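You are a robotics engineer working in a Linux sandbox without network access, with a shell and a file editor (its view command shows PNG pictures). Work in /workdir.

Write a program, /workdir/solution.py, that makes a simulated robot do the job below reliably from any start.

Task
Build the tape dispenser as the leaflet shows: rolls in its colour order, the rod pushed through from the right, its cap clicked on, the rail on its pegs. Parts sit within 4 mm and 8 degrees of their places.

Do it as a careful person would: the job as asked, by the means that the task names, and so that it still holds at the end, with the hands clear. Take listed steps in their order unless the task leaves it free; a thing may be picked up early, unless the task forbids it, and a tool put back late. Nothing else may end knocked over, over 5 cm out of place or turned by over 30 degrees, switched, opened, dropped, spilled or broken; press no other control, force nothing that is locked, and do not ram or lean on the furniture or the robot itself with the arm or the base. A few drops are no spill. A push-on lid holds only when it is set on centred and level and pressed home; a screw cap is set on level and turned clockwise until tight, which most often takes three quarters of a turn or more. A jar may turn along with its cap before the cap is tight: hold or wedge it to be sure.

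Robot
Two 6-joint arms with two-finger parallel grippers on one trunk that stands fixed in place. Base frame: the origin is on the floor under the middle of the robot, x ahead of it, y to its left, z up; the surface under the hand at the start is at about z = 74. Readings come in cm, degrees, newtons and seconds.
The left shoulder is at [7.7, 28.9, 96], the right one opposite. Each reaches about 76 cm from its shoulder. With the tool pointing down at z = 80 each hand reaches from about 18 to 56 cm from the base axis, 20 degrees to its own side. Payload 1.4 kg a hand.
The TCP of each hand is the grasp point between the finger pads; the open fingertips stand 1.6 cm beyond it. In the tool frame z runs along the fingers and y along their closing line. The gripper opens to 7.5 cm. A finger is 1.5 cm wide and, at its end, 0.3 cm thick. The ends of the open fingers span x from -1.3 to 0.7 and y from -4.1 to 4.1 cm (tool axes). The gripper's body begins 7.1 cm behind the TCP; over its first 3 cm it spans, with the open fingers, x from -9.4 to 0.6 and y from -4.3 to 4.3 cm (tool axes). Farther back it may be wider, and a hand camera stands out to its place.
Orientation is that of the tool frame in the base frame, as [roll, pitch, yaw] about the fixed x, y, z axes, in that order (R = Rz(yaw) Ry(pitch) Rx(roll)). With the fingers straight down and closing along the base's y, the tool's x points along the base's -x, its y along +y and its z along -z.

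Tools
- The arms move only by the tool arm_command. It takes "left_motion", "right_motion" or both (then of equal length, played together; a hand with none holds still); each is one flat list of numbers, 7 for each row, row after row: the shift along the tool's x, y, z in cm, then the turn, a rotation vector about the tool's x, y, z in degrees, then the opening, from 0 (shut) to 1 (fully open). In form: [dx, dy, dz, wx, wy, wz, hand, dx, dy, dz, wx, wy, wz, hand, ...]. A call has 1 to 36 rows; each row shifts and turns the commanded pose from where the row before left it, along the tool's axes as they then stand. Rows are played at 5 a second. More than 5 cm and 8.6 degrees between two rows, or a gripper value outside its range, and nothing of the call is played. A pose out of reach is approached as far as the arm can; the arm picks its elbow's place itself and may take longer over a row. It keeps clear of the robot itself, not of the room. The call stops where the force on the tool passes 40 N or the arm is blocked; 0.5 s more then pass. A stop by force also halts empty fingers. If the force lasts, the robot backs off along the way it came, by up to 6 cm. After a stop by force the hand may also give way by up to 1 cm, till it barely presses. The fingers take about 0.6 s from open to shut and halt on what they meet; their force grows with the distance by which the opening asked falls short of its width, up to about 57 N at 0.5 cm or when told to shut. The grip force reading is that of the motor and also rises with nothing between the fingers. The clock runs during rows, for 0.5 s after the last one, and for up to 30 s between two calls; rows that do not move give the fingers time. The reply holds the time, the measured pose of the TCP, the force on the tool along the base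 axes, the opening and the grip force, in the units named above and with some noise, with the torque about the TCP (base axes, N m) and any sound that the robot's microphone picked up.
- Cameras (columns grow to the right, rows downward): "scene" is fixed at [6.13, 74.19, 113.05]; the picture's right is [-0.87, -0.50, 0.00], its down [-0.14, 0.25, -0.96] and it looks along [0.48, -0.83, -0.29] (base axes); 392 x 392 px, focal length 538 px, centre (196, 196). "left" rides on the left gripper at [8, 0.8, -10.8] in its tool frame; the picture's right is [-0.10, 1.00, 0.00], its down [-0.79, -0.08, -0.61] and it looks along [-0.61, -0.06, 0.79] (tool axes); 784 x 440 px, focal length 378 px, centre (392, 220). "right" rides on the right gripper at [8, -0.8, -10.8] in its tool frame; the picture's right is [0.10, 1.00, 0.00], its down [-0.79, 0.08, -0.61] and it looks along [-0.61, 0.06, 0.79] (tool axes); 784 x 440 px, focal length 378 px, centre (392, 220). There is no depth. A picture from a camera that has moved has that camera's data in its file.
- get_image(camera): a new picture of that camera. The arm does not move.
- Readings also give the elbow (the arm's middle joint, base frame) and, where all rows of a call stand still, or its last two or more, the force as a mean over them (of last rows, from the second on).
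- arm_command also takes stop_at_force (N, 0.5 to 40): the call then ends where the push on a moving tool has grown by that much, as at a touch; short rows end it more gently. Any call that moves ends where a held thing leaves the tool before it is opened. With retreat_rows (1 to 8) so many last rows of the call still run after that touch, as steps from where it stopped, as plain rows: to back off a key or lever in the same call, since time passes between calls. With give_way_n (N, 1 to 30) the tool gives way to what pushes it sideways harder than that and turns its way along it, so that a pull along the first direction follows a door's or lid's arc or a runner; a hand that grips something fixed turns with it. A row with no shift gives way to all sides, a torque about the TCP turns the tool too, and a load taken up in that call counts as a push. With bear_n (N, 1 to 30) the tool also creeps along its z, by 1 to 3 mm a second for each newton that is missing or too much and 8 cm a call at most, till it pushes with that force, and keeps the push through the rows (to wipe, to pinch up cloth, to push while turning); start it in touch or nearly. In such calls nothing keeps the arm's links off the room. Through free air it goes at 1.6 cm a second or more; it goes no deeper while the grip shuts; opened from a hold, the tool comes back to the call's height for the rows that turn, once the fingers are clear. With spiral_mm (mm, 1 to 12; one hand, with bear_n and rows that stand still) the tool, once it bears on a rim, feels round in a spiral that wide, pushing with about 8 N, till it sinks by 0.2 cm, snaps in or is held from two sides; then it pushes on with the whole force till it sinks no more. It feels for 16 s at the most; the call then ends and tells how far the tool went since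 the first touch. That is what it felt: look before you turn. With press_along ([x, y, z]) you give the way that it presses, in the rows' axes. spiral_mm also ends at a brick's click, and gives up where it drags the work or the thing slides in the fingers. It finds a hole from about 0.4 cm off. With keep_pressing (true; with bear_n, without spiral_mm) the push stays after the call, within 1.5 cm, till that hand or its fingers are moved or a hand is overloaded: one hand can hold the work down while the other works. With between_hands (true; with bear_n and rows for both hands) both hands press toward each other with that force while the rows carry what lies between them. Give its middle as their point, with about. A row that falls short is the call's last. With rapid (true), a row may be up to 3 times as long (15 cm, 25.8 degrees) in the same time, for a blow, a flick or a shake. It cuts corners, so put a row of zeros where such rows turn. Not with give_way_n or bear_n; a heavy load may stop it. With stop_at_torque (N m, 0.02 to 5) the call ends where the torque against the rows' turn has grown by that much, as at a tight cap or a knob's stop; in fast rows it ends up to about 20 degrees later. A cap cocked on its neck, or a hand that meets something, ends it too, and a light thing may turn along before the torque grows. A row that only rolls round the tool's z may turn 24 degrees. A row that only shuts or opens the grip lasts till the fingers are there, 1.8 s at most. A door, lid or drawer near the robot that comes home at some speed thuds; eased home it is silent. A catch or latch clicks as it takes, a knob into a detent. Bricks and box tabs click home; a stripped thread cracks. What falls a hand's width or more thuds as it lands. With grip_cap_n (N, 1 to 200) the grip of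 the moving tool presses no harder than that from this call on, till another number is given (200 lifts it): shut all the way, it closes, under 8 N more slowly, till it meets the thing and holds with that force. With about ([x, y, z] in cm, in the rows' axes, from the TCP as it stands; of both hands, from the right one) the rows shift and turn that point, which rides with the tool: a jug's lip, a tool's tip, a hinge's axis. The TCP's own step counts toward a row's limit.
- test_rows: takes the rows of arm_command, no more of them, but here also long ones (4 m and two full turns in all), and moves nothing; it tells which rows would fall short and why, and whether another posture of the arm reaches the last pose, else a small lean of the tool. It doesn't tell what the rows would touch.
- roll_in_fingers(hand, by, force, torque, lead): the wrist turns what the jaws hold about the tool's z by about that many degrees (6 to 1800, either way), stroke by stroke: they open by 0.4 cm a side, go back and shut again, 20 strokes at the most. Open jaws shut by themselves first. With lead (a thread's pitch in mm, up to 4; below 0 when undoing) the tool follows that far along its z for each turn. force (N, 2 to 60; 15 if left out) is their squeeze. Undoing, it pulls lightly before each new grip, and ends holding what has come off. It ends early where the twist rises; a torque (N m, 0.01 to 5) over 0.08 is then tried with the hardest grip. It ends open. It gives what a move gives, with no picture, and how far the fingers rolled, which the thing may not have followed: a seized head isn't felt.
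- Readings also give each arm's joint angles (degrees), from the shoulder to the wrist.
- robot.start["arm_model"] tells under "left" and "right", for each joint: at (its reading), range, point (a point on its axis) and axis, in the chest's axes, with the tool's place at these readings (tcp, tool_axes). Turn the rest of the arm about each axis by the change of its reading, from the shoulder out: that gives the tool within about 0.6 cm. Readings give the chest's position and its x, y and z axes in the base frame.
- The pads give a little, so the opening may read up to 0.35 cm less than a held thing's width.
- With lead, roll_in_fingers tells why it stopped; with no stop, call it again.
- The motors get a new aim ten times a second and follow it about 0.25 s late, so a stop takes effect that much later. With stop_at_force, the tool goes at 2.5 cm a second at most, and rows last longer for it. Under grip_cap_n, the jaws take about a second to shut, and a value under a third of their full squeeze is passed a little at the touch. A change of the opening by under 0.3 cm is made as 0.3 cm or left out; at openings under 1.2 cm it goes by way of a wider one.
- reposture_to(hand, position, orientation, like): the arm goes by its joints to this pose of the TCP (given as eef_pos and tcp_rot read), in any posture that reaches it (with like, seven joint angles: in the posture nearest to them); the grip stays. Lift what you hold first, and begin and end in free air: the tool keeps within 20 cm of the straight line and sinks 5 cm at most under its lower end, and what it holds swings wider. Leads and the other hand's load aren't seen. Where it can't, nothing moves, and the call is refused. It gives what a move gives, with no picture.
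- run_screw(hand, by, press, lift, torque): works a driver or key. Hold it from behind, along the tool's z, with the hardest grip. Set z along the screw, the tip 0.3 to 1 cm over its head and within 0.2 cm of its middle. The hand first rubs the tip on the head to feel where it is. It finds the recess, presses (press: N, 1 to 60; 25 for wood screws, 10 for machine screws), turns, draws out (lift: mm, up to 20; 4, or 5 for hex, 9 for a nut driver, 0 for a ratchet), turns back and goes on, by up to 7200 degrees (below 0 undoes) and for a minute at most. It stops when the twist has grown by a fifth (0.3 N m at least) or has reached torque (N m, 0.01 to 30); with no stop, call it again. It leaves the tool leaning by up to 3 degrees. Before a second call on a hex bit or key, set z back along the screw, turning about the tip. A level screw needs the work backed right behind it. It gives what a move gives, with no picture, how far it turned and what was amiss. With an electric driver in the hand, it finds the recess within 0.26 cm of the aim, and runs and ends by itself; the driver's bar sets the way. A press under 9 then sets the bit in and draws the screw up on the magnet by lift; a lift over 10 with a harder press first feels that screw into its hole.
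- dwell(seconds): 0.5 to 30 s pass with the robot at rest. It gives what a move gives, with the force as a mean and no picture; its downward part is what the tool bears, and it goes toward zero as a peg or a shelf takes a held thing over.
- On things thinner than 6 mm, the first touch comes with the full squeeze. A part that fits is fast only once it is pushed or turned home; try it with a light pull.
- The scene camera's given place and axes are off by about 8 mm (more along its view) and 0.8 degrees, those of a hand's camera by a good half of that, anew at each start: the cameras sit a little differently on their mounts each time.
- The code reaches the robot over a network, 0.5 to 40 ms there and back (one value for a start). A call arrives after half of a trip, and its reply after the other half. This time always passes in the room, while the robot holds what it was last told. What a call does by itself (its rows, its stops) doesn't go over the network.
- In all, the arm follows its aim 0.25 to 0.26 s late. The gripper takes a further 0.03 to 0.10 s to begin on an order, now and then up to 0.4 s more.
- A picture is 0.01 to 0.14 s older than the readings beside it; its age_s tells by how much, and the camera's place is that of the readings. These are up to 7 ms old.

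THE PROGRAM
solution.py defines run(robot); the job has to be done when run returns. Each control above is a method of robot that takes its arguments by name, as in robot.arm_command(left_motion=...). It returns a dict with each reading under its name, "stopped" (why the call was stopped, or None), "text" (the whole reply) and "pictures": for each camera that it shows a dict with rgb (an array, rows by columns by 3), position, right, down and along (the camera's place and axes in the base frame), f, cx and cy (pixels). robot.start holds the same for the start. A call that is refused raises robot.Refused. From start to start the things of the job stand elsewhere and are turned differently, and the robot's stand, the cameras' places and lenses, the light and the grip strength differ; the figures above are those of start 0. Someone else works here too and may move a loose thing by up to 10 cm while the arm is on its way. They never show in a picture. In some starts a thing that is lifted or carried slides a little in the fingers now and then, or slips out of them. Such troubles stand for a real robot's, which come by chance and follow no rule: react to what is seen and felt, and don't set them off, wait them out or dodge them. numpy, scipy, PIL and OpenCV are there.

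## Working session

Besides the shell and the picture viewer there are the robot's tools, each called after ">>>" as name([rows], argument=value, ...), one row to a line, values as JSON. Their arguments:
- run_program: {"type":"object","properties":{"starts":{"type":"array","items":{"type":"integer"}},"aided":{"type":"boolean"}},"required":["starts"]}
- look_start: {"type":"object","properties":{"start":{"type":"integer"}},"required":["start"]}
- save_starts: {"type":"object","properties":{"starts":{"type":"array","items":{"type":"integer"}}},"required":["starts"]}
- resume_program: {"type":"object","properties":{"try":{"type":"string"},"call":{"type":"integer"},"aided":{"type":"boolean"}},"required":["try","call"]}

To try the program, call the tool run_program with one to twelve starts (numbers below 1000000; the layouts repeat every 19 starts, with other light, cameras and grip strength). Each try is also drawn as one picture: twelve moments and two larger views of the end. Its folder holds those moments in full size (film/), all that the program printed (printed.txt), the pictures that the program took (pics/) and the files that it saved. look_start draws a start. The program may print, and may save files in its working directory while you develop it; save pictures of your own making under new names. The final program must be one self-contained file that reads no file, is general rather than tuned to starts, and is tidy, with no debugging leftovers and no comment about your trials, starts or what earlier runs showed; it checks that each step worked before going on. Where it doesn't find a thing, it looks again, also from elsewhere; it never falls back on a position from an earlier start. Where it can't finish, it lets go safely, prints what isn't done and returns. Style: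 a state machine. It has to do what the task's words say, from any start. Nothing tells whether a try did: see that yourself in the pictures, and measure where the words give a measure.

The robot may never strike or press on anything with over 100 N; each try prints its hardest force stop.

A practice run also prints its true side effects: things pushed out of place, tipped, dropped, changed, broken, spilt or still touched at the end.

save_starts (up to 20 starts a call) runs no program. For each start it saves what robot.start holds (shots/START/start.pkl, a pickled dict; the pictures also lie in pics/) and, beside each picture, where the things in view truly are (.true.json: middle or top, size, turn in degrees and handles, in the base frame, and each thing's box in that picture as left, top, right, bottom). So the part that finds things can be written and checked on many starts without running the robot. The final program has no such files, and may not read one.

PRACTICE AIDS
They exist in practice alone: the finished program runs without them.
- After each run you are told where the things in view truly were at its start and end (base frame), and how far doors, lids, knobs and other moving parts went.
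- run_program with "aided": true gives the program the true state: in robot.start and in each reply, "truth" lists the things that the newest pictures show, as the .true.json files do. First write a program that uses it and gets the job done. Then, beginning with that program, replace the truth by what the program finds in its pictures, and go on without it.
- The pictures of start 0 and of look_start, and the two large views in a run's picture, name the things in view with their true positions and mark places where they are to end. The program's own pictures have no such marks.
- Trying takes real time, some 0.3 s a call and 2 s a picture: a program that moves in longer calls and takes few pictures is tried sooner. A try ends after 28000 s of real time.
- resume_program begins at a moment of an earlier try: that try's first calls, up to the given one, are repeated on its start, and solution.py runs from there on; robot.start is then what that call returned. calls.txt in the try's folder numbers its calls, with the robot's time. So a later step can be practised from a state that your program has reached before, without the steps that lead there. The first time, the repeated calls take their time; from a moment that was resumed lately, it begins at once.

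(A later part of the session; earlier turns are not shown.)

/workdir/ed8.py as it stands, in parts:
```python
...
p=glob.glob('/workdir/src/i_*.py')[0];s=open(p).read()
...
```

>>> run_program(starts=[136,137,138,139,140,141,142,143,144,145,146,147])

```text
start 136: the program ran to its end; ended at 1045 s after 600 calls; force stops 0; side effects: none; picture: runs/087_start136/film.png
truly, at the start (base frame, cm): dispenser base middle [36.9, -11.3, 76.8], turned -90.0 degrees; divider middle [41.7, 36.0, 78.5], turned -90.0 degrees; divider middle [41.6, 32.0, 78.5], turned -90.0 degrees; divider middle [41.6, 28.0, 78.5], turned -90.0 degrees; divider middle [41.6, 24.0, 78.5], turned -90.0 degrees; divider middle [41.6, 20.0, 78.5], turned -90.0 degrees; divider middle [41.5, 16.0, 78.5], turned -90.0 degrees; washi tape middle [27.7, -29.6, 77.2], turned 175.0 degrees; washi tape middle [27.6, -40.8, 77.2], turned 175.0 degrees; washi tape middle [27.8, -18.4, 77.2], turned 175.0 degrees; washi tape middle [27.7, -35.2, 77.2], turned 175.0 degrees; washi tape middle [27.7, -24.0, 77.2], turned 175.0 degrees; dispenser rod middle [45.7, -29.3, 76.2], turned -92.0 degrees; front rail middle [24.0, 4.9, 76.3], turned -59.0 degrees; end cap middle [28.6, 20.0, 76.2], turned -90.0 degrees; blue project board middle [33.4, -2.5, 75.1], turned -90.0 degrees
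truly, at the end (base frame, cm): dispenser base middle [37.6, 3.0, 76.8], turned -95.0 degrees; divider middle [39.6, 11.4, 80.0], turned 85.0 degrees; divider middle [39.3, 8.0, 80.0], turned 85.0 degrees; divider middle [39.0, 4.6, 80.0], turned -95.0 degrees; divider middle [38.7, 1.2, 80.0], turned -95.0 degrees; divider middle [38.4, -2.2, 80.0], turned -95.0 degrees; divider middle [38.1, -5.6, 80.0], turned -95.0 degrees; washi tape middle [39.4, 9.8, 79.8], turned -5.0 degrees; washi tape middle [39.1, 6.5, 79.8], turned 175.0 degrees; washi tape middle [38.8, 3.1, 79.8], turned -5.0 degrees; washi tape middle [38.5, -0.3, 79.8], turned -5.0 degrees; washi tape middle [38.3, -3.7, 79.8], turned 175.0 degrees; dispenser rod middle [38.9, 2.5, 79.8], turned -5.0 degrees; front rail middle [34.0, 3.3, 79.0], turned -95.0 degrees; end cap middle [39.8, 12.7, 79.8], turned -5.0 degrees; folded teal t-shirt middle [49.5, -63.2, 77.1], turned -89.0 degrees
The dispenser is built.

start 137: the program ran to its end; ended at 1090 s after 628 calls; force stops 0; side effects: none; picture: runs/087_start137/film.png
truly, at the start (base frame, cm): dispenser base middle [53.1, 7.2, 76.8], turned 103.0 degrees; divider middle [49.4, 46.9, 78.5], turned -90.0 degrees; divider middle [49.4, 42.9, 78.5], turned -90.0 degrees; divider middle [49.5, 38.9, 78.5], turned -90.0 degrees; divider middle [49.5, 34.9, 78.5], turned -90.0 degrees; divider middle [49.5, 30.9, 78.5], turned -90.0 degrees; divider middle [49.6, 26.9, 78.5], turned -90.0 degrees; washi tape middle [36.4, -18.9, 77.2], turned 178.0 degrees; washi tape middle [36.5, -30.1, 77.2], turned 178.0 degrees; washi tape middle [36.4, -7.7, 77.2], turned 178.0 degrees; washi tape middle [36.5, -24.5, 77.2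], turned 178.0 degrees; washi tape middle [36.4, -13.3, 77.2], turned 178.0 degrees; dispenser rod middle [54.4, -18.3, 76.2], turned -98.0 degrees; front rail middle [35.0, 18.8, 76.3], turned -69.0 degrees; end cap middle [36.5, 30.8, 76.2], turned -90.0 degrees; blue project board middle [41.7, 8.3, 75.1], turned -90.0 degrees
truly, at the end (base frame, cm): dispenser base middle [27.7, 3.9, 76.8], turned -94.0 degrees; divider middle [29.5, 12.2, 80.0], turned 86.0 degrees; divider middle [29.2, 8.9, 80.0], turned 86.0 degrees; divider middle [29.0, 5.5, 80.0], turned 86.0 degrees; divider middle [28.8, 2.1, 80.0], turned 86.0 degrees; divider middle [28.5, -1.3, 80.0], turned -94.0 degrees; divider middle [28.3, -4.7, 80.0], turned -94.0 degrees; washi tape middle [29.4, 10.4, 79.8], turned -4.0 degrees; washi tape middle [29.1, 7.3, 79.8], turned -4.0 degrees; washi tape middle [28.9, 4.0, 79.8], turned -4.0 degrees; washi tape middle [28.7, 0.6, 79.8], turned 176.0 degrees; washi tape middle [28.4, -2.8, 79.8], turned -4.0 degrees; dispenser rod middle [29.0, 3.5, 79.8], turned -4.0 degrees; front rail middle [24.1, 4.1, 79.0], turned -94.0 degrees; end cap middle [29.7, 13.7, 79.8], turned -9.0 degrees; blue project board middle [41.7, 8.4, 75.1], turned -90.0 degrees
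The dispenser is built.

start 138: the program ran to its end; ended at 1089 s after 630 calls; force stops 0; side effects: none; picture: runs/087_start138/film.png
truly, at the start (base frame, cm): dispenser base middle [49.4, 2.8, 76.8], turned -178.0 degrees; divider middle [49.0, 33.1, 78.5], turned -89.0 degrees; divider middle [49.1, 29.1, 78.5], turned -89.0 degrees; divider middle [49.2, 25.1, 78.5], turned -89.0 degrees; divider middle [49.2, 21.1, 78.5], turned -89.0 degrees; divider middle [49.3, 17.1, 78.5], turned -89.0 degrees; divider middle [49.4, 13.1, 78.5], turned -89.0 degrees; washi tape middle [36.8, -32.9, 77.2], turned -175.0 degrees; washi tape middle [37.0, -44.1, 77.2], turned -175.0 degrees; washi tape middle [36.6, -21.7, 77.2], turned -175.0 degrees; washi tape middle [36.9, -38.5, 77.2], turned -175.0 degrees; washi tape middle [36.7, -27.3, 77.2], turned -175.0 degrees; dispenser rod middle [54.8, -32.0, 76.2], turned -94.0 degrees; front rail middle [32.9, -9.7, 76.3], turned -89.0 degrees; end cap middle [36.3, 16.8, 76.2], turned -89.0 degrees; blue project board middle [41.7, -5.6, 75.1], turned -89.0 degrees
truly, at the end (base frame, cm): dispenser base middle [30.8, 2.0, 76.8], turned -94.0 degrees; divider middle [32.6, 10.5, 80.0], turned 86.0 degrees; divider middle [32.4, 7.0, 80.0], turned -94.0 degrees; divider middle [32.1, 3.7, 80.0], turned -94.0 degrees; divider middle [31.9, 0.3, 80.0], turned -93.0 degrees; divider middle [31.7, -3.1, 80.0], turned -93.0 degrees; divider middle [31.5, -6.5, 80.0], turned -93.0 degrees; washi tape middle [32.4, 8.5, 79.8], turned 176.0 degrees; washi tape middle [32.2, 5.4, 79.8], turned -4.0 degrees; washi tape middle [32.0, 2.2, 79.8], turned 176.0 degrees; washi tape middle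 [31.8, -1.3, 79.8], turned -4.0 degrees; washi tape middle [31.6, -4.6, 79.8], turned 176.0 degrees; dispenser rod middle [32.1, 1.7, 79.8], turned -4.0 degrees; front rail middle [27.2, 2.3, 79.0], turned -93.0 degrees; end cap middle [32.8, 11.9, 79.8], turned -6.0 degrees; blue project board middle [41.8, -5.5, 75.1], turned -89.0 degrees
The dispenser is built.

start 139: the program ran to its end; ended at 1045 s after 604 calls; force stops 0; side effects: none; picture: runs/087_start139/film.png
truly, at the start (base frame, cm): dispenser base middle [37.6, 14.1, 76.8], turned -144.0 degrees; divider middle [41.4, 46.6, 78.5], turned -90.0 degrees; divider middle [41.3, 42.6, 78.5], turned -90.0 degrees; divider middle [41.3, 38.6, 78.5], turned -90.0 degrees; divider middle [41.3, 34.6, 78.5], turned -90.0 degrees; divider middle [41.2, 30.6, 78.5], turned -90.0 degrees; divider middle [41.2, 26.6, 78.5], turned -90.0 degrees; washi tape middle [27.3, -19.0, 77.2], turned -178.0 degrees; washi tape middle [27.2, -30.2, 77.2], turned -178.0 degrees; washi tape middle [27.4, -7.8, 77.2], turned -178.0 degrees; washi tape middle [27.3, -24.6, 77.2], turned -178.0 degrees; washi tape middle [27.4, -13.4, 77.2], turned -178.0 degrees; dispenser rod middle [45.3, -18.6, 76.2], turned -93.0 degrees; front rail middle [22.9, 21.2, 76.3], turned -99.0 degrees; end cap middle [28.2, 30.7, 76.2], turned -90.0 degrees; blue project board middle [33.0, 8.2, 75.1], turned -90.0 degrees
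truly, at the end (base frame, cm): dispenser base middle [37.9, 1.6, 76.8], turned -95.0 degrees; divider middle [39.8, 10.0, 80.0], turned 85.0 degrees; divider middle [39.6, 6.7, 80.0], turned 85.0 degrees; divider middle [39.3, 3.3, 80.0], turned 85.0 degrees; divider middle [39.0, -0.1, 80.0], turned 85.0 degrees; divider middle [38.7, -3.6, 80.0], turned -95.0 degrees; divider middle [38.4, -7.0, 80.0], turned -95.0 degrees; washi tape middle [39.7, 8.3, 79.8], turned -5.0 degrees; washi tape middle [39.4, 5.1, 79.8], turned -5.0 degrees; washi tape middle [39.1, 1.7, 79.8], turned -5.0 degrees; washi tape middle [38.8, -1.6, 79.8], turned -5.0 degrees; washi tape middle [38.6, -5.1, 79.8], turned -5.0 degrees; dispenser rod middle [39.2, 1.1, 79.8], turned -5.0 degrees; front rail middle [34.3, 2.0, 79.0], turned -95.0 degrees; end cap middle [40.1, 11.3, 79.8], turned -5.0 degrees; folded teal t-shirt middle [49.5, -53.2, 77.1], turned -89.0 degrees
The dispenser is built.

start 140: the program ran to its end; ended at 919 s after 541 calls; force stops 1, the hardest at 40 N; side effects: none; picture: runs/087_start140/film.png
truly, at the start (base frame, cm): dispenser base middle [38.0, -2.9, 76.8], turned -90.0 degrees; divider middle [40.5, 34.1, 78.5], turned -90.0 degrees; divider middle [40.5, 30.1, 78.5], turned -90.0 degrees; divider middle [40.5, 26.1, 78.5], turned -90.0 degrees; divider middle [40.6, 22.1, 78.5], turned -90.0 degrees; divider middle [40.6, 18.1, 78.5], turned -90.0 degrees; divider middle [40.6, 14.1, 78.5], turned -90.0 degrees; washi tape middle [27.4, -31.7, 77.2], turned -180.0 degrees; washi tape middle [27.4, -42.9, 77.2], turned -180.0 degrees; washi tape middle [27.3, -20.5, 77.2], turned -180.0 degrees; washi tape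 middle [27.4, -37.3, 77.2], turned -180.0 degrees; washi tape middle [27.3, -26.1, 77.2], turned -180.0 degrees; dispenser rod middle [45.4, -31.1, 76.2], turned -91.0 degrees; front rail middle [29.2, -2.7, 76.3], turned 92.0 degrees; end cap middle [27.6, 18.0, 76.2], turned -90.0 degrees; blue project board middle [32.7, -4.5, 75.1], turned -90.0 degrees
truly, at the end (base frame, cm): dispenser base middle [30.6, 2.5, 76.8], turned -94.0 degrees; divider middle [32.5, 10.9, 80.0], turned 85.0 degrees; divider middle [32.2, 7.5, 80.0], turned -95.0 degrees; divider middle [32.0, 4.1, 80.0], turned -95.0 degrees; divider middle [31.7, 0.7, 80.0], turned -95.0 degrees; divider middle [31.5, -2.6, 80.0], turned -94.0 degrees; divider middle [31.2, -6.0, 80.0], turned -95.0 degrees; washi tape middle [32.3, 9.3, 79.8], turned 176.0 degrees; washi tape middle [32.1, 6.0, 79.8], turned -4.0 degrees; washi tape middle [31.8, 2.6, 79.8], turned 176.0 degrees; washi tape middle [31.5, -0.8, 79.8], turned -4.0 degrees; washi tape middle [31.3, -4.1, 79.8], turned 176.0 degrees; dispenser rod middle [31.9, 2.0, 79.8], turned -5.0 degrees; front rail middle [27.0, 2.8, 79.0], turned 86.0 degrees; end cap middle [32.7, 12.2, 79.8], turned 175.0 degrees; blue project board middle [32.8, -4.3, 75.1], turned -90.0 degrees
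The dispenser is built.

start 141: the program ran to its end; ended at 982 s after 564 calls; force stops 0; side effects: none; picture: runs/087_start141/film.png
truly, at the start (base frame, cm): dispenser base middle [34.9, 4.6, 76.8], turned 97.0 degrees; divider middle [39.3, 38.8, 78.5], turned -88.0 degrees; divider middle [39.4, 34.8, 78.5], turned -88.0 degrees; divider middle [39.5, 30.8, 78.5], turned -88.0 degrees; divider middle [39.6, 26.8, 78.5], turned -88.0 degrees; divider middle [39.7, 22.8, 78.5], turned -88.0 degrees; divider middle [39.8, 18.8, 78.5], turned -88.0 degrees; washi tape middle [27.5, -27.2, 77.2], turned -177.0 degrees; washi tape middle [27.8, -38.4, 77.2], turned -177.0 degrees; washi tape middle [27.2, -16.0, 77.2], turned -177.0 degrees; washi tape middle [27.7, -32.8, 77.2], turned -177.0 degrees; washi tape middle [27.4, -21.6, 77.2], turned -177.0 degrees; dispenser rod middle [45.5, -26.2, 76.2], turned -90.0 degrees; front rail middle [21.7, 11.1, 76.3], turned 61.0 degrees; end cap middle [26.7, 22.5, 76.2], turned -88.0 degrees; blue project board middle [32.3, 0.1, 75.1], turned -88.0 degrees
truly, at the end (base frame, cm): dispenser base middle [33.7, 2.5, 76.8], turned -93.0 degrees; divider middle [35.4, 10.9, 80.0], turned 87.0 degrees; divider middle [35.2, 7.5, 80.0], turned 87.0 degrees; divider middle [35.1, 4.1, 80.0], turned -93.0 degrees; divider middle [34.9, 0.7, 80.0], turned -93.0 degrees; divider middle [34.7, -2.7, 80.0], turned -93.0 degrees; divider middle [34.5, -6.0, 80.0], turned -93.0 degrees; washi tape middle [35.3, 9.1, 79.8], turned -3.0 degrees; washi tape middle [35.1, 6.0, 79.8], turned -3.0 degrees; washi tape middle [35.0, 2.6, 79.8], turned 177.0 degrees; washi tape middle [34.7,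 -0.8, 79.8], turned -3.0 degrees; washi tape middle [34.6, -4.2, 79.8], turned 177.0 degrees; dispenser rod middle [35.0, 2.0, 79.9], turned 9.0 degrees; front rail middle [30.1, 2.6, 79.0], turned 87.0 degrees; end cap middle [35.5, 12.3, 79.8], turned 128.0 degrees; folded teal t-shirt middle [49.6, -63.2, 77.1], turned -89.0 degrees
The dispenser is built.

start 142: the program ran to its end; ended at 985 s after 581 calls; force stops 0; side effects: none; picture: runs/087_start142/film.png
truly, at the start (base frame, cm): dispenser base middle [44.4, 1.4, 76.8], turned -131.0 degrees; divider middle [45.8, 38.8, 78.5], turned -89.0 degrees; divider middle [45.8, 34.8, 78.5], turned -89.0 degrees; divider middle [45.9, 30.8, 78.5], turned -89.0 degrees; divider middle [45.9, 26.8, 78.5], turned -89.0 degrees; divider middle [45.9, 22.8, 78.5], turned -89.0 degrees; divider middle [46.0, 18.8, 78.5], turned -89.0 degrees; washi tape middle [32.9, -27.0, 77.2], turned -180.0 degrees; washi tape middle [33.0, -38.2, 77.2], turned -180.0 degrees; washi tape middle [32.8, -15.8, 77.2], turned -180.0 degrees; washi tape middle [33.0, -32.6, 77.2], turned -180.0 degrees; washi tape middle [32.9, -21.4, 77.2], turned -180.0 degrees; dispenser rod middle [50.9, -26.3, 76.2], turned -93.0 degrees; front rail middle [27.4, 3.7, 76.3], turned 122.0 degrees; end cap middle [32.9, 22.7, 76.2], turned -89.0 degrees; blue project board middle [38.2, 0.3, 75.1], turned -89.0 degrees
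truly, at the end (base frame, cm): dispenser base middle [32.5, 2.8, 76.8], turned -94.0 degrees; divider middle [34.3, 11.2, 80.0], turned 86.0 degrees; divider middle [34.1, 7.8, 80.0], turned 86.0 degrees; divider middle [33.9, 4.4, 80.0], turned 86.0 degrees; divider middle [33.6, 1.0, 80.0], turned -94.0 degrees; divider middle [33.4, -2.4, 80.0], turned -94.0 degrees; divider middle [33.2, -5.7, 80.0], turned -94.0 degrees; washi tape middle [34.2, 9.3, 79.8], turned -4.0 degrees; washi tape middle [34.0, 6.1, 79.8], turned -4.0 degrees; washi tape middle [33.8, 2.9, 79.8], turned -4.0 degrees; washi tape middle [33.5, -0.5, 79.8], turned 176.0 degrees; washi tape middle [33.3, -3.9, 79.8], turned 176.0 degrees; dispenser rod middle [33.8, 2.5, 79.8], turned -4.0 degrees; front rail middle [28.9, 3.0, 79.0], turned 86.0 degrees; end cap middle [34.6, 12.7, 79.8], turned -4.0 degrees; folded teal t-shirt middle [54.5, -58.2, 77.1], turned -89.0 degrees
The dispenser is built.

start 143: the program ran to its end; ended at 1018 s after 584 calls; force stops 0; side effects: none; picture: runs/087_start143/film.png
truly, at the start (base frame, cm): dispenser base middle [47.5, 2.9, 76.8], turned 99.0 degrees; divider middle [44.1, 39.9, 78.5], turned -90.0 degrees; divider middle [44.1, 35.9, 78.5], turned -90.0 degrees; divider middle [44.1, 31.9, 78.5], turned -90.0 degrees; divider middle [44.1, 27.9, 78.5], turned -90.0 degrees; divider middle [44.1, 23.9, 78.5], turned -90.0 degrees; divider middle [44.1, 19.9, 78.5], turned -90.0 degrees; washi tape middle [30.7, -25.9, 77.2], turned 179.0 degrees; washi tape middle [30.7, -37.1, 77.2], turned 179.0 degrees; washi tape middle [30.7, -14.7, 77.2], turned 179.0 degrees; washi tape middle [30.7, -31.5, 77.2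], turned 179.0 degrees; washi tape middle [30.7, -20.3, 77.2], turned 179.0 degrees; dispenser rod middle [48.7, -25.3, 76.2], turned -98.0 degrees; front rail middle [29.7, -7.5, 76.3], turned -11.0 degrees; end cap middle [31.1, 23.8, 76.2], turned -90.0 degrees; blue project board middle [36.1, 1.3, 75.1], turned -90.0 degrees
truly, at the end (base frame, cm): dispenser base middle [31.9, 2.7, 76.8], turned -94.0 degrees; divider middle [33.8, 11.0, 80.0], turned 86.0 degrees; divider middle [33.6, 7.7, 80.0], turned 86.0 degrees; divider middle [33.3, 4.3, 80.0], turned -94.0 degrees; divider middle [33.0, 0.9, 80.0], turned -94.0 degrees; divider middle [32.8, -2.4, 80.0], turned -94.0 degrees; divider middle [32.4, -5.9, 80.0], turned -94.0 degrees; washi tape middle [33.7, 9.4, 79.8], turned 176.0 degrees; washi tape middle [33.4, 6.2, 79.8], turned -4.0 degrees; washi tape middle [33.1, 2.8, 79.8], turned 176.0 degrees; washi tape middle [32.9, -0.6, 79.8], turned -4.0 degrees; washi tape middle [32.6, -3.9, 79.8], turned 176.0 degrees; dispenser rod middle [33.2, 2.2, 79.8], turned -5.0 degrees; front rail middle [28.4, 2.9, 79.0], turned -94.0 degrees; end cap middle [34.1, 12.4, 79.8], turned -5.0 degrees; folded teal t-shirt middle [54.5, -58.2, 77.1], turned -89.0 degrees
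The dispenser is built.

start 144: the program ran to its end; ended at 948 s after 538 calls; force stops 0; side effects: none; picture: runs/087_start144/film.png
truly, at the start (base frame, cm): dispenser base middle [38.6, 6.0, 76.8], turned -90.0 degrees; divider middle [41.3, 43.0, 78.5], turned -90.0 degrees; divider middle [41.3, 39.0, 78.5], turned -90.0 degrees; divider middle [41.3, 35.0, 78.5], turned -90.0 degrees; divider middle [41.3, 31.0, 78.5], turned -90.0 degrees; divider middle [41.3, 27.0, 78.5], turned -90.0 degrees; divider middle [41.3, 23.0, 78.5], turned -90.0 degrees; washi tape middle [27.8, -22.7, 77.2], turned -180.0 degrees; washi tape middle [27.7, -33.9, 77.2], turned -180.0 degrees; washi tape middle [27.8, -11.5, 77.2], turned -180.0 degrees; washi tape middle [27.8, -28.3, 77.2], turned -180.0 degrees; washi tape middle [27.8, -17.1, 77.2], turned -180.0 degrees; dispenser rod middle [45.8, -22.2, 76.2], turned -91.0 degrees; front rail middle [23.0, 17.5, 76.3], turned -81.0 degrees; end cap middle [28.3, 27.0, 76.2], turned -90.0 degrees; blue project board middle [33.3, 4.5, 75.1], turned -90.0 degrees
truly, at the end (base frame, cm): dispenser base middle [32.9, 3.2, 76.8], turned -95.0 degrees; divider middle [34.7, 11.7, 80.0], turned 85.0 degrees; divider middle [34.5, 8.3, 80.0], turned 85.0 degrees; divider middle [34.2, 4.8, 80.0], turned 85.0 degrees; divider middle [33.9, 1.4, 80.0], turned -95.0 degrees; divider middle [33.6, -1.8, 80.0], turned -95.0 degrees; divider middle [33.3, -5.3, 80.0], turned -95.0 degrees; washi tape middle [34.6, 10.1, 79.8], turned -5.0 degrees; washi tape middle [34.4, 6.6, 79.8], turned 175.0 degrees; washi tape middle [34.1, 3.3, 79.8], turned 175.0 degrees; washi tape middle [33.8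, -0.1, 79.8], turned -5.0 degrees; washi tape middle [33.5, -3.5, 79.8], turned 175.0 degrees; dispenser rod middle [34.1, 2.9, 79.8], turned 2.0 degrees; front rail middle [29.3, 3.5, 79.0], turned -95.0 degrees; end cap middle [34.9, 13.1, 79.8], turned 81.0 degrees; folded teal t-shirt middle [49.6, -53.2, 77.1], turned -89.0 degrees
The dispenser is built.

start 145: the program ran to its end; ended at 1014 s after 569 calls; force stops 0; side effects: none; picture: runs/087_start145/film.png
truly, at the start (base frame, cm): dispenser base middle [37.3, 4.8, 76.8], turned -23.0 degrees; divider middle [40.2, 38.1, 78.5], turned -90.0 degrees; divider middle [40.2, 34.1, 78.5], turned -90.0 degrees; divider middle [40.2, 30.1, 78.5], turned -90.0 degrees; divider middle [40.2, 26.1, 78.5], turned -90.0 degrees; divider middle [40.3, 22.1, 78.5], turned -90.0 degrees; divider middle [40.3, 18.1, 78.5], turned -90.0 degrees; washi tape middle [27.1, -27.7, 77.2], turned -178.0 degrees; washi tape middle [27.1, -38.9, 77.2], turned -178.0 degrees; washi tape middle [27.0, -16.5, 77.2], turned -178.0 degrees; washi tape middle [27.1, -33.3, 77.2], turned -178.0 degrees; washi tape middle [27.0, -22.1, 77.2], turned -178.0 degrees; dispenser rod middle [45.1, -27.1, 76.2], turned -93.0 degrees; front rail middle [21.4, -5.8, 76.3], turned -97.0 degrees; end cap middle [27.3, 22.0, 76.2], turned -90.0 degrees; blue project board middle [32.4, -0.5, 75.1], turned -90.0 degrees
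truly, at the end (base frame, cm): dispenser base middle [32.8, 3.2, 76.8], turned -94.0 degrees; divider middle [34.6, 11.5, 80.0], turned 86.0 degrees; divider middle [34.4, 8.2, 80.0], turned -94.0 degrees; divider middle [34.2, 4.9, 80.0], turned -95.0 degrees; divider middle [33.9, 1.4, 80.0], turned -94.0 degrees; divider middle [33.6, -2.0, 80.0], turned -94.0 degrees; divider middle [33.4, -5.3, 80.0], turned -94.0 degrees; washi tape middle [34.5, 9.9, 79.8], turned -4.0 degrees; washi tape middle [34.2, 6.7, 79.8], turned 176.0 degrees; washi tape middle [34.0, 3.3, 79.8], turned -4.0 degrees; washi tape middle [33.7, -0.2, 79.8], turned -4.0 degrees; washi tape middle [33.4, -3.5, 79.8], turned -4.0 degrees; dispenser rod middle [34.0, 2.6, 79.9], turned -17.0 degrees; front rail middle [29.2, 3.5, 79.0], turned -94.0 degrees; end cap middle [34.8, 12.8, 80.0], turned -15.0 degrees; folded teal t-shirt middle [49.6, -63.2, 77.1], turned -89.0 degrees
place_base: the base is not where it was
The dispenser is built.

start 146: the program ran to its end; ended at 1148 s after 647 calls; force stops 0; side effects: none; picture: runs/087_start146/film.png
truly, at the start (base frame, cm): dispenser base middle [34.2, 10.3, 76.8], turned 125.0 degrees; divider middle [38.5, 48.8, 78.5], turned -90.0 degrees; divider middle [38.6, 44.8, 78.5], turned -90.0 degrees; divider middle [38.6, 40.8, 78.5], turned -90.0 degrees; divider middle [38.6, 36.8, 78.5], turned -90.0 degrees; divider middle [38.6, 32.8, 78.5], turned -90.0 degrees; divider middle [38.6, 28.8, 78.5], turned -90.0 degrees; washi tape middle [25.1, -16.9, 77.2], turned 179.0 degrees; washi tape middle [25.1, -28.1, 77.2], turned 179.0 degrees; washi tape middle [25.1, -5.7, 77.2], turned 179.0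 degrees; washi tape middle [25.1, -22.5, 77.2], turned 179.0 degrees; washi tape middle [25.1, -11.3, 77.2], turned 179.0 degrees; dispenser rod middle [43.1, -16.4, 76.2], turned -92.0 degrees; front rail middle [22.1, 11.8, 76.3], turned -90.0 degrees; end cap middle [25.6, 32.8, 76.2], turned -90.0 degrees; blue project board middle [30.6, 10.3, 75.1], turned -90.0 degrees
truly, at the end (base frame, cm): dispenser base middle [35.3, 2.9, 76.8], turned -94.0 degrees; divider middle [37.0, 11.2, 80.0], turned 86.0 degrees; divider middle [36.8, 7.9, 80.0], turned 87.0 degrees; divider middle [36.7, 4.5, 80.0], turned 87.0 degrees; divider middle [36.5, 1.2, 80.0], turned 86.0 degrees; divider middle [36.2, -2.3, 80.0], turned -93.0 degrees; divider middle [36.0, -5.7, 80.0], turned -94.0 degrees; washi tape middle [36.9, 9.6, 79.8], turned -4.0 degrees; washi tape middle [36.8, 6.4, 79.8], turned -4.0 degrees; washi tape middle [36.5, 3.0, 79.8], turned -4.0 degrees; washi tape middle [36.3, -0.4, 79.8], turned -4.0 degrees; washi tape middle [36.1, -3.8, 79.8], turned -4.0 degrees; dispenser rod middle [36.5, 2.4, 79.8], turned -3.0 degrees; front rail middle [31.7, 3.1, 79.0], turned -94.0 degrees; end cap middle [37.1, 12.6, 79.8], turned 177.0 degrees; folded teal t-shirt middle [49.6, -48.2, 77.1], turned -89.0 degrees
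The dispenser is built.

start 147: the program ran to its end; ended at 999 s after 593 calls; force stops 0; side effects: none; picture: runs/087_start147/film.png
truly, at the start (base frame, cm): dispenser base middle [43.4, -3.4, 76.8], turned 103.0 degrees; divider middle [40.6, 30.1, 78.5], turned -90.0 degrees; divider middle [40.6, 26.1, 78.5], turned -90.0 degrees; divider middle [40.6, 22.1, 78.5], turned -90.0 degrees; divider middle [40.6, 18.1, 78.5], turned -90.0 degrees; divider middle [40.6, 14.1, 78.5], turned -90.0 degrees; divider middle [40.6, 10.1, 78.5], turned -90.0 degrees; washi tape middle [27.1, -35.6, 77.2], turned -178.0 degrees; washi tape middle [27.1, -46.8, 77.2], turned -178.0 degrees; washi tape middle [27.1, -24.4, 77.2], turned -178.0 degrees; washi tape middle [27.1, -41.2, 77.2], turned -178.0 degrees; washi tape middle [27.1, -30.0, 77.2], turned -178.0 degrees; dispenser rod middle [45.1, -35.1, 76.2], turned -98.0 degrees; front rail middle [24.5, -2.9, 76.3], turned 66.0 degrees; end cap middle [27.6, 14.1, 76.2], turned -90.0 degrees; blue project board middle [32.6, -8.4, 75.1], turned -90.0 degrees
truly, at the end (base frame, cm): dispenser base middle [29.5, 0.8, 76.8], turned -94.0 degrees; divider middle [31.4, 9.1, 80.0], turned -94.0 degrees; divider middle [31.1, 5.8, 80.0], turned -94.0 degrees; divider middle [30.9, 2.4, 80.0], turned -94.0 degrees; divider middle [30.6, -1.0, 80.0], turned -94.0 degrees; divider middle [30.4, -4.4, 80.0], turned -94.0 degrees; divider middle [30.1, -7.8, 80.0], turned -94.0 degrees; washi tape middle [31.2, 7.6, 79.8], turned -4.0 degrees; washi tape middle [30.9, 4.2, 79.8], turned -4.0 degrees; washi tape middle [30.7, 0.9, 79.8], turned -4.0 degrees; washi tape middle [30.4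, -2.5, 79.8], turned -4.0 degrees; washi tape middle [30.2, -5.9, 79.8], turned -4.0 degrees; dispenser rod middle [30.8, 0.2, 79.8], turned -4.0 degrees; front rail middle [25.9, 1.0, 79.0], turned 86.0 degrees; end cap middle [31.6, 10.5, 79.8], turned -4.0 degrees; blue project board middle [32.7, -8.2, 75.1], turned -90.0 degrees
Not done: the cap is not seen to sit in its place.
```

```bash
cd /workdir; cat fin.py; ls runs/087_start147; python3 fin.py 087
```

```text
import glob,re,sys
for d in sorted(sum([glob.glob('runs/%s*'%r) for r in sys.argv[1:]],[])):
    L=[l for l in open(d+'/log.txt').read().split('\n') if l.startswith('final')]
    last={}
    k=max([i for i,l in enumerate(L) if 'pink' in l],default=None)
    if k is None: continue
    out=[]
    for l in L[k:]:
        n=[float(x) for x in re.findall(r'-?\d+\.?\d*',l)]
        out.append('%s %.2f'%(l.split()[1][:3],n[1])+('/%.1f'%n[3] if 'div' in l else ''))
    print(d[5:],' '.join(out).replace('0.','.').replace('div ',''))
calls.txt
film
film.png
pics
printed.txt
solution.pyTraceback (most recent call last):
  File "/workdir/fin.py", line 3, in <module>
    L=[l for l in open(d+'/log.txt').read().split('\n') if l.startswith('final')]
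                  ~~~~^^^^^^^^^^^^^^
FileNotFoundError: [Errno 2] No such file or directory: 'runs/087_start136/log.txt'
```

View /workdir/runs/087_start147/film.png

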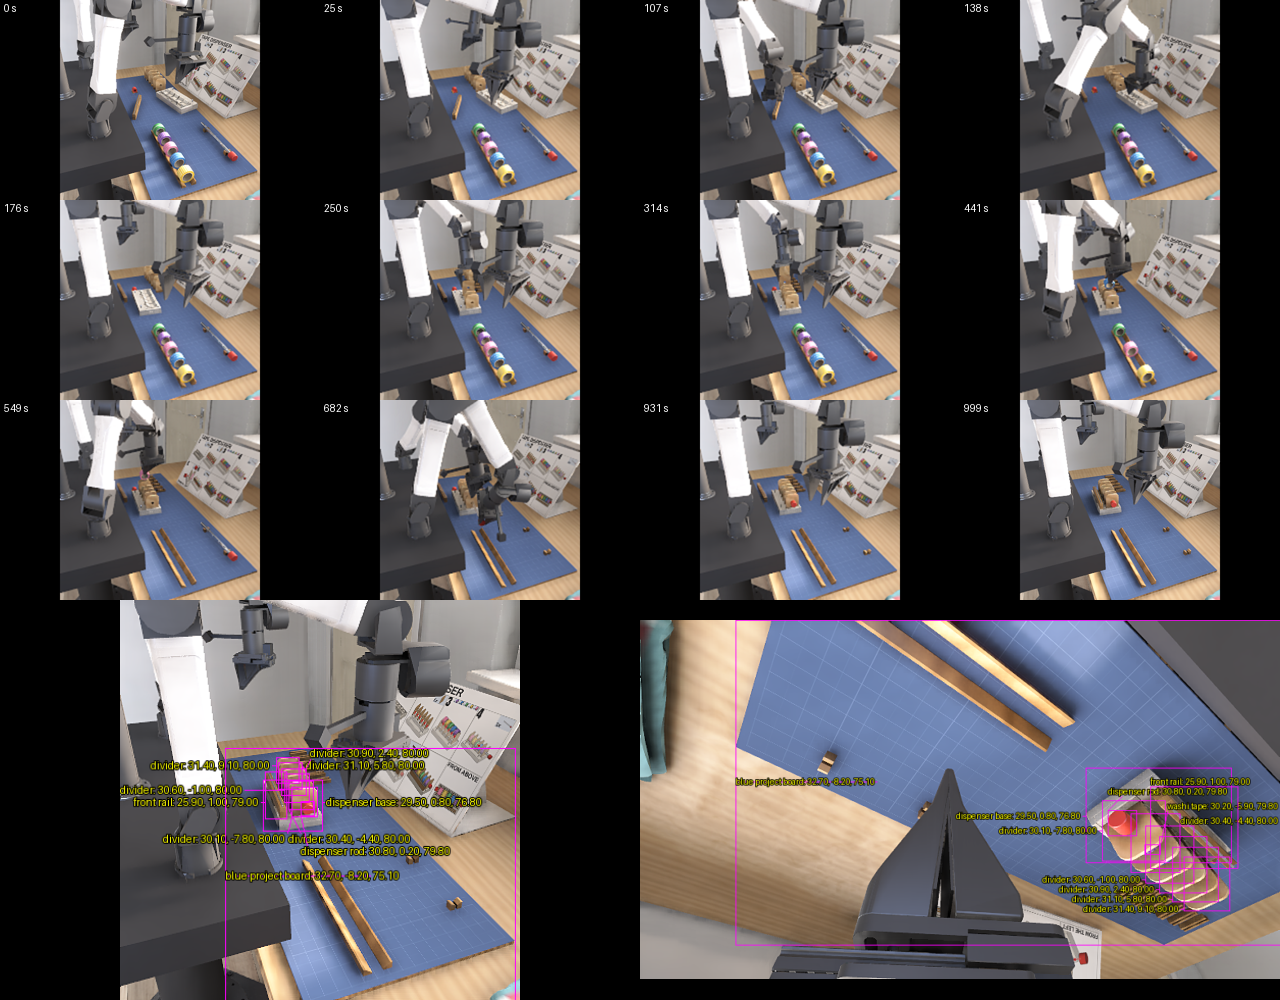

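```bash
cd /workdir; cat runs/087_start147/printed.txt; tail -5 runs/087_start147/calls.txt | cut -c1-300; ls runs/087_start147/pics | tail -30; ls runs/087_start147/film; grep -n -i "stop" runs/087_start140/calls.txt | cut -c1-300 | head
cat > off.py <<'E'
import numpy as np,sys
def show(name,base,yaw,div,rolls,rod,rail,cap):
    a=np.radians(yaw+90);R=np.array([[np.cos(a),-np.sin(a)],[np.sin(a),np.cos(a)]])
    f=lambda p:(np.array(p[:2])-base)@R
    sl=3.42*(2.5-np.arange(6));cr=3.42*(2-np.arange(5))
    d=np.array([f(p) for p in div])-np.c_[np.full(6,1.2),sl]
    r=np.array([f(p) for p in rolls])-np.c_[np.full(5,1.2),cr]
    np.set_printoptions(precision=2,suppress=True,linewidth=200)
    print(name,'div',d[:,1],'rolls',r[:,1],'rod',f(rod)-(1.2,-0.3),'cap',f(cap)-(1.2,9.95),'rail',f(rail)-(-3.6,0),'rod-cap %.2f'%np.linalg.norm(np.array(cap)-rod))
E
cat > o87.py <<'E'
from off import show
show(136,(37.6,3.0),-95,[(39.6,11.4),(39.3,8.0),(39,4.6),(38.7,1.2),(38.4,-2.2),(38.1,-5.6)],[(39.4,9.8),(39.1,6.5),(38.8,3.1),(38.5,-.3),(38.3,-3.7)],(38.9,2.5),(34,3.3),(39.8,12.7))
show(137,(27.7,3.9),-94,[(29.5,12.2),(29.2,8.9),(29,5.5),(28.8,2.1),(28.5,-1.3),(28.3,-4.7)],[(29.4,10.4),(29.1,7.3),(28.9,4),(28.7,.6),(28.4,-2.8)],(29,3.5),(24.1,4.1),(29.7,13.7))
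show(138,(30.8,2.0),-94,[(32.6,10.5),(32.4,7),(32.1,3.7),(31.9,.3),(31.7,-3.1),(31.5,-6.5)],[(32.4,8.5),(32.2,5.4),(32,2.2),(31.8,-1.3),(31.6,-4.6)],(32.1,1.7),(27.2,2.3),(32.8,11.9))
show(139,(37.9,1.6),-95,[(39.8,10),(39.6,6.7),(39.3,3.3),(39,-.1),(38.7,-3.6),(38.4,-7)],[(39.7,8.3),(39.4,5.1),(39.1,1.7),(38.8,-1.6),(38.6,-5.1)],(39.2,1.1),(34.3,2),(40.1,11.3))
show(140,(30.6,2.5),-94,[(32.5,10.9),(32.2,7.5),(32,4.1),(31.7,.7),(31.5,-2.6),(31.2,-6)],[(32.3,9.3),(32.1,6),(31.8,2.6),(31.5,-.8),(31.3,-4.1)],(31.9,2),(27,2.8),(32.7,12.2))
show(141,(33.7,2.5),-93,[(35.4,10.9),(35.2,7.5),(35.1,4.1),(34.9,.7),(34.7,-2.7),(34.5,-6)],[(35.3,9.1),(35.1,6),(35,2.6),(34.7,-.8),(34.6,-4.2)],(35,2),(30.1,2.6),(35.5,12.3))
show(142,(32.5,2.8),-94,[(34.3,11.2),(34.1,7.8),(33.9,4.4),(33.6,1),(33.4,-2.4),(33.2,-5.7)],[(34.2,9.3),(34,6.1),(33.8,2.9),(33.5,-.5),(33.3,-3.9)],(33.8,2.5),(28.9,3),(34.6,12.7))
show(143,(31.9,2.7),-94,[(33.8,11),(33.6,7.7),(33.3,4.3),(33,.9),(32.8,-2.4),(32.4,-5.9)],[(33.7,9.4),(33.4,6.2),(33.1,2.8),(32.9,-.6),(32.6,-3.9)],(33.2,2.2),(28.4,2.9),(34.1,12.4))
show(144,(32.9,3.2),-95,[(34.7,11.7),(34.5,8.3),(34.2,4.8),(33.9,1.4),(33.6,-1.8),(33.3,-5.3)],[(34.6,10.1),(34.4,6.6),(34.1,3.3),(33.8,-.1),(33.5,-3.5)],(34.1,2.9),(29.3,3.5),(34.9,13.1))
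show(145,(32.8,3.2),-94,[(34.6,11.5),(34.4,8.2),(34.2,4.9),(33.9,1.4),(33.6,-2),(33.4,-5.3)],[(34.5,9.9),(34.2,6.7),(34,3.3),(33.7,-.2),(33.4,-3.5)],(34,2.6),(29.2,3.5),(34.8,12.8))
show(146,(35.3,2.9),-94,[(37,11.2),(36.8,7.9),(36.7,4.5),(36.5,1.2),(36.2,-2.3),(36,-5.7)],[(36.9,9.6),(36.8,6.4),(36.5,3),(36.3,-.4),(36.1,-3.8)],(36.5,2.4),(31.7,3.1),(37.1,12.6))
show(147,(29.5,.8),-94,[(31.4,9.1),(31.1,5.8),(30.9,2.4),(30.6,-1),(30.4,-4.4),(30.1,-7.8)],[(31.2,7.6),(30.9,4.2),(30.7,.9),(30.4,-2.5),(30.2,-5.9)],(30.8,.2),(25.9,1),(31.6,10.5))
E
python3 o87.py
```

```text
Not done: the cap is not seen to sit in its place.
589 980.7 s get_image
590 986.6 s arm_command
591 992.3 s arm_command
592 992.3 s get_image
593 998.6 s arm_command
577_left.json
577_left.png
585_left.json
585_left.png
587_left.json
587_left.png
595_left.json
595_left.png
597_left.json
597_left.png
605_left.json
605_left.png
609_left.json
609_left.png
616_left.json
616_left.png
617_right.json
617_right.png
621_left.json
621_left.png
622_right.json
622_right.png
633_left.json
633_left.png
634_right.json
634_right.png
638_left.json
638_left.png
641_right.json
641_right.png
00_0s.png
01_25s.png
02_107s.png
03_138s.png
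04_176s.png
05_250s.png
06_314s.png
07_441s.png
08_549s.png
09_682s.png
10_931s.png
11_999s.png
136 div [-0.01 -0.    0.01  0.01  0.02  0.03] rolls [0.09 0.2  0.2  0.21 0.23] rod [ 0.14 -0.08] cap [ 0.15 -0.1 ] rail [-0.01 -0.01] rod-cap 10.24
137 div [-0.14 -0.04 -0.02 -0.01 -0.    0.01] rolls [-0.24  0.07  0.18  0.2   0.21] rod [ 0.12 -0.01] cap [ 0.11 -0.03] rail [-0.01 -0.05] rod-cap 10.22
138 div [ 0.05 -0.03  0.08  0.09  0.11  0.12] rolls [-0.24  0.07  0.28  0.2   0.31] rod [0.12 0.09] cap [0.1  0.07] rail [-0.01  0.05] rod-cap 10.22
139 div [-0.02  0.1   0.11  0.11  0.02  0.03] rolls [-0.01  0.2   0.2   0.31  0.23] rod [ 0.14 -0.08] cap [ 0.15 -0.1 ] rail [-0.02  0.08] rod-cap 10.24
140 div [-0.04 -0.03 -0.02 -0.01  0.11  0.11] rolls [0.06 0.18 0.18 0.19 0.3 ] rod [ 0.13 -0.11] cap [ 0.22 -0.13] rail [-0.01  0.05] rod-cap 10.23
141 div [-0.07 -0.06 -0.04 -0.02 -0.01  0.1 ] rolls [-0.17  0.15  0.17  0.18  0.2 ] rod [ 0.12 -0.13] cap [ 0.08 -0.07] rail [-0.   -0.09] rod-cap 10.31
142 div [-0.04 -0.03 -0.02 -0.01  0.01  0.12] rolls [-0.24 -0.02  0.19  0.2   0.21] rod [0.12 0.09] cap [0.2  0.07] rail [-0.01 -0.05] rod-cap 10.23
143 div [-0.14 -0.02 -0.02 -0.01  0.11  0.01] rolls [-0.03  0.18  0.18  0.2   0.3 ] rod [ 0.13 -0.11] cap [ 0.32 -0.12] rail [ 0.09 -0.04] rod-cap 10.24
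144 div [ 0.07  0.09 -0.    0.    0.21  0.12] rolls [0.18 0.1  0.2  0.21 0.22] rod [0.02 0.11] cap [-0.07  0.09] rail [-0.01 -0.01] rod-cap 10.23
145 div [-0.14 -0.03  0.08 -0.01 -0.    0.11] rolls [-0.04  0.17  0.18  0.09  0.2 ] rod [ 0.04 -0.21] cap [ 0.13 -0.23] rail [-0.01  0.05] rod-cap 10.23
146 div [-0.15 -0.04 -0.02  0.1   0.01  0.02] rolls [-0.04  0.18  0.18  0.2   0.21] rod [ 0.03 -0.12] cap [-0.08 -0.15] rail [-0.01 -0.05] rod-cap 10.22
147 div [-0.14 -0.03 -0.02 -0.01  0.01  0.01] rolls [0.06 0.07 0.18 0.19 0.21] rod [ 0.14 -0.21] cap [ 0.22 -0.13] rail [-0.01 -0.05] rod-cap 10.33
```

```bash
cd /workdir; python3 - <<'E'
import cv2,numpy as np
d='runs/087_start147/pics/'
ims=[cv2.imread(d+n+'.png') for n in ('597_left','605_left','609_left','616_left','617_right','621_left')]
cv2.imwrite('v/a.png',np.vstack([np.hstack(ims[i:i+2]) for i in (0,2,4)]))
E
head -30 runs/087_start140/calls.txt; cat runs/087_start140/printed.txt; grep -v "arm_command$\|get_image$" runs/087_start140/calls.txt | head
```

```text
1 3.4 s arm_command
2 3.4 s get_image
3 5.9 s arm_command
4 5.9 s get_image
5 8.7 s arm_command
6 11.1 s arm_command
7 15.9 s arm_command
8 15.9 s get_image
9 20.5 s arm_command
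10 20.5 s get_image
11 25.2 s arm_command
12 25.2 s get_image
13 30.0 s arm_command
14 30.0 s get_image
15 35.4 s arm_command
16 35.4 s get_image
17 38.1 s arm_command
18 41.9 s arm_command
19 41.9 s get_image
20 46.5 s arm_command
21 46.5 s get_image
22 51.3 s arm_command
23 51.3 s get_image
24 55.9 s arm_command
25 55.9 s get_image
26 61.3 s arm_command
27 61.3 s get_image
28 63.9 s arm_command
29 97.8 s arm_command
30 97.8 s get_image
The dispenser is built.
```

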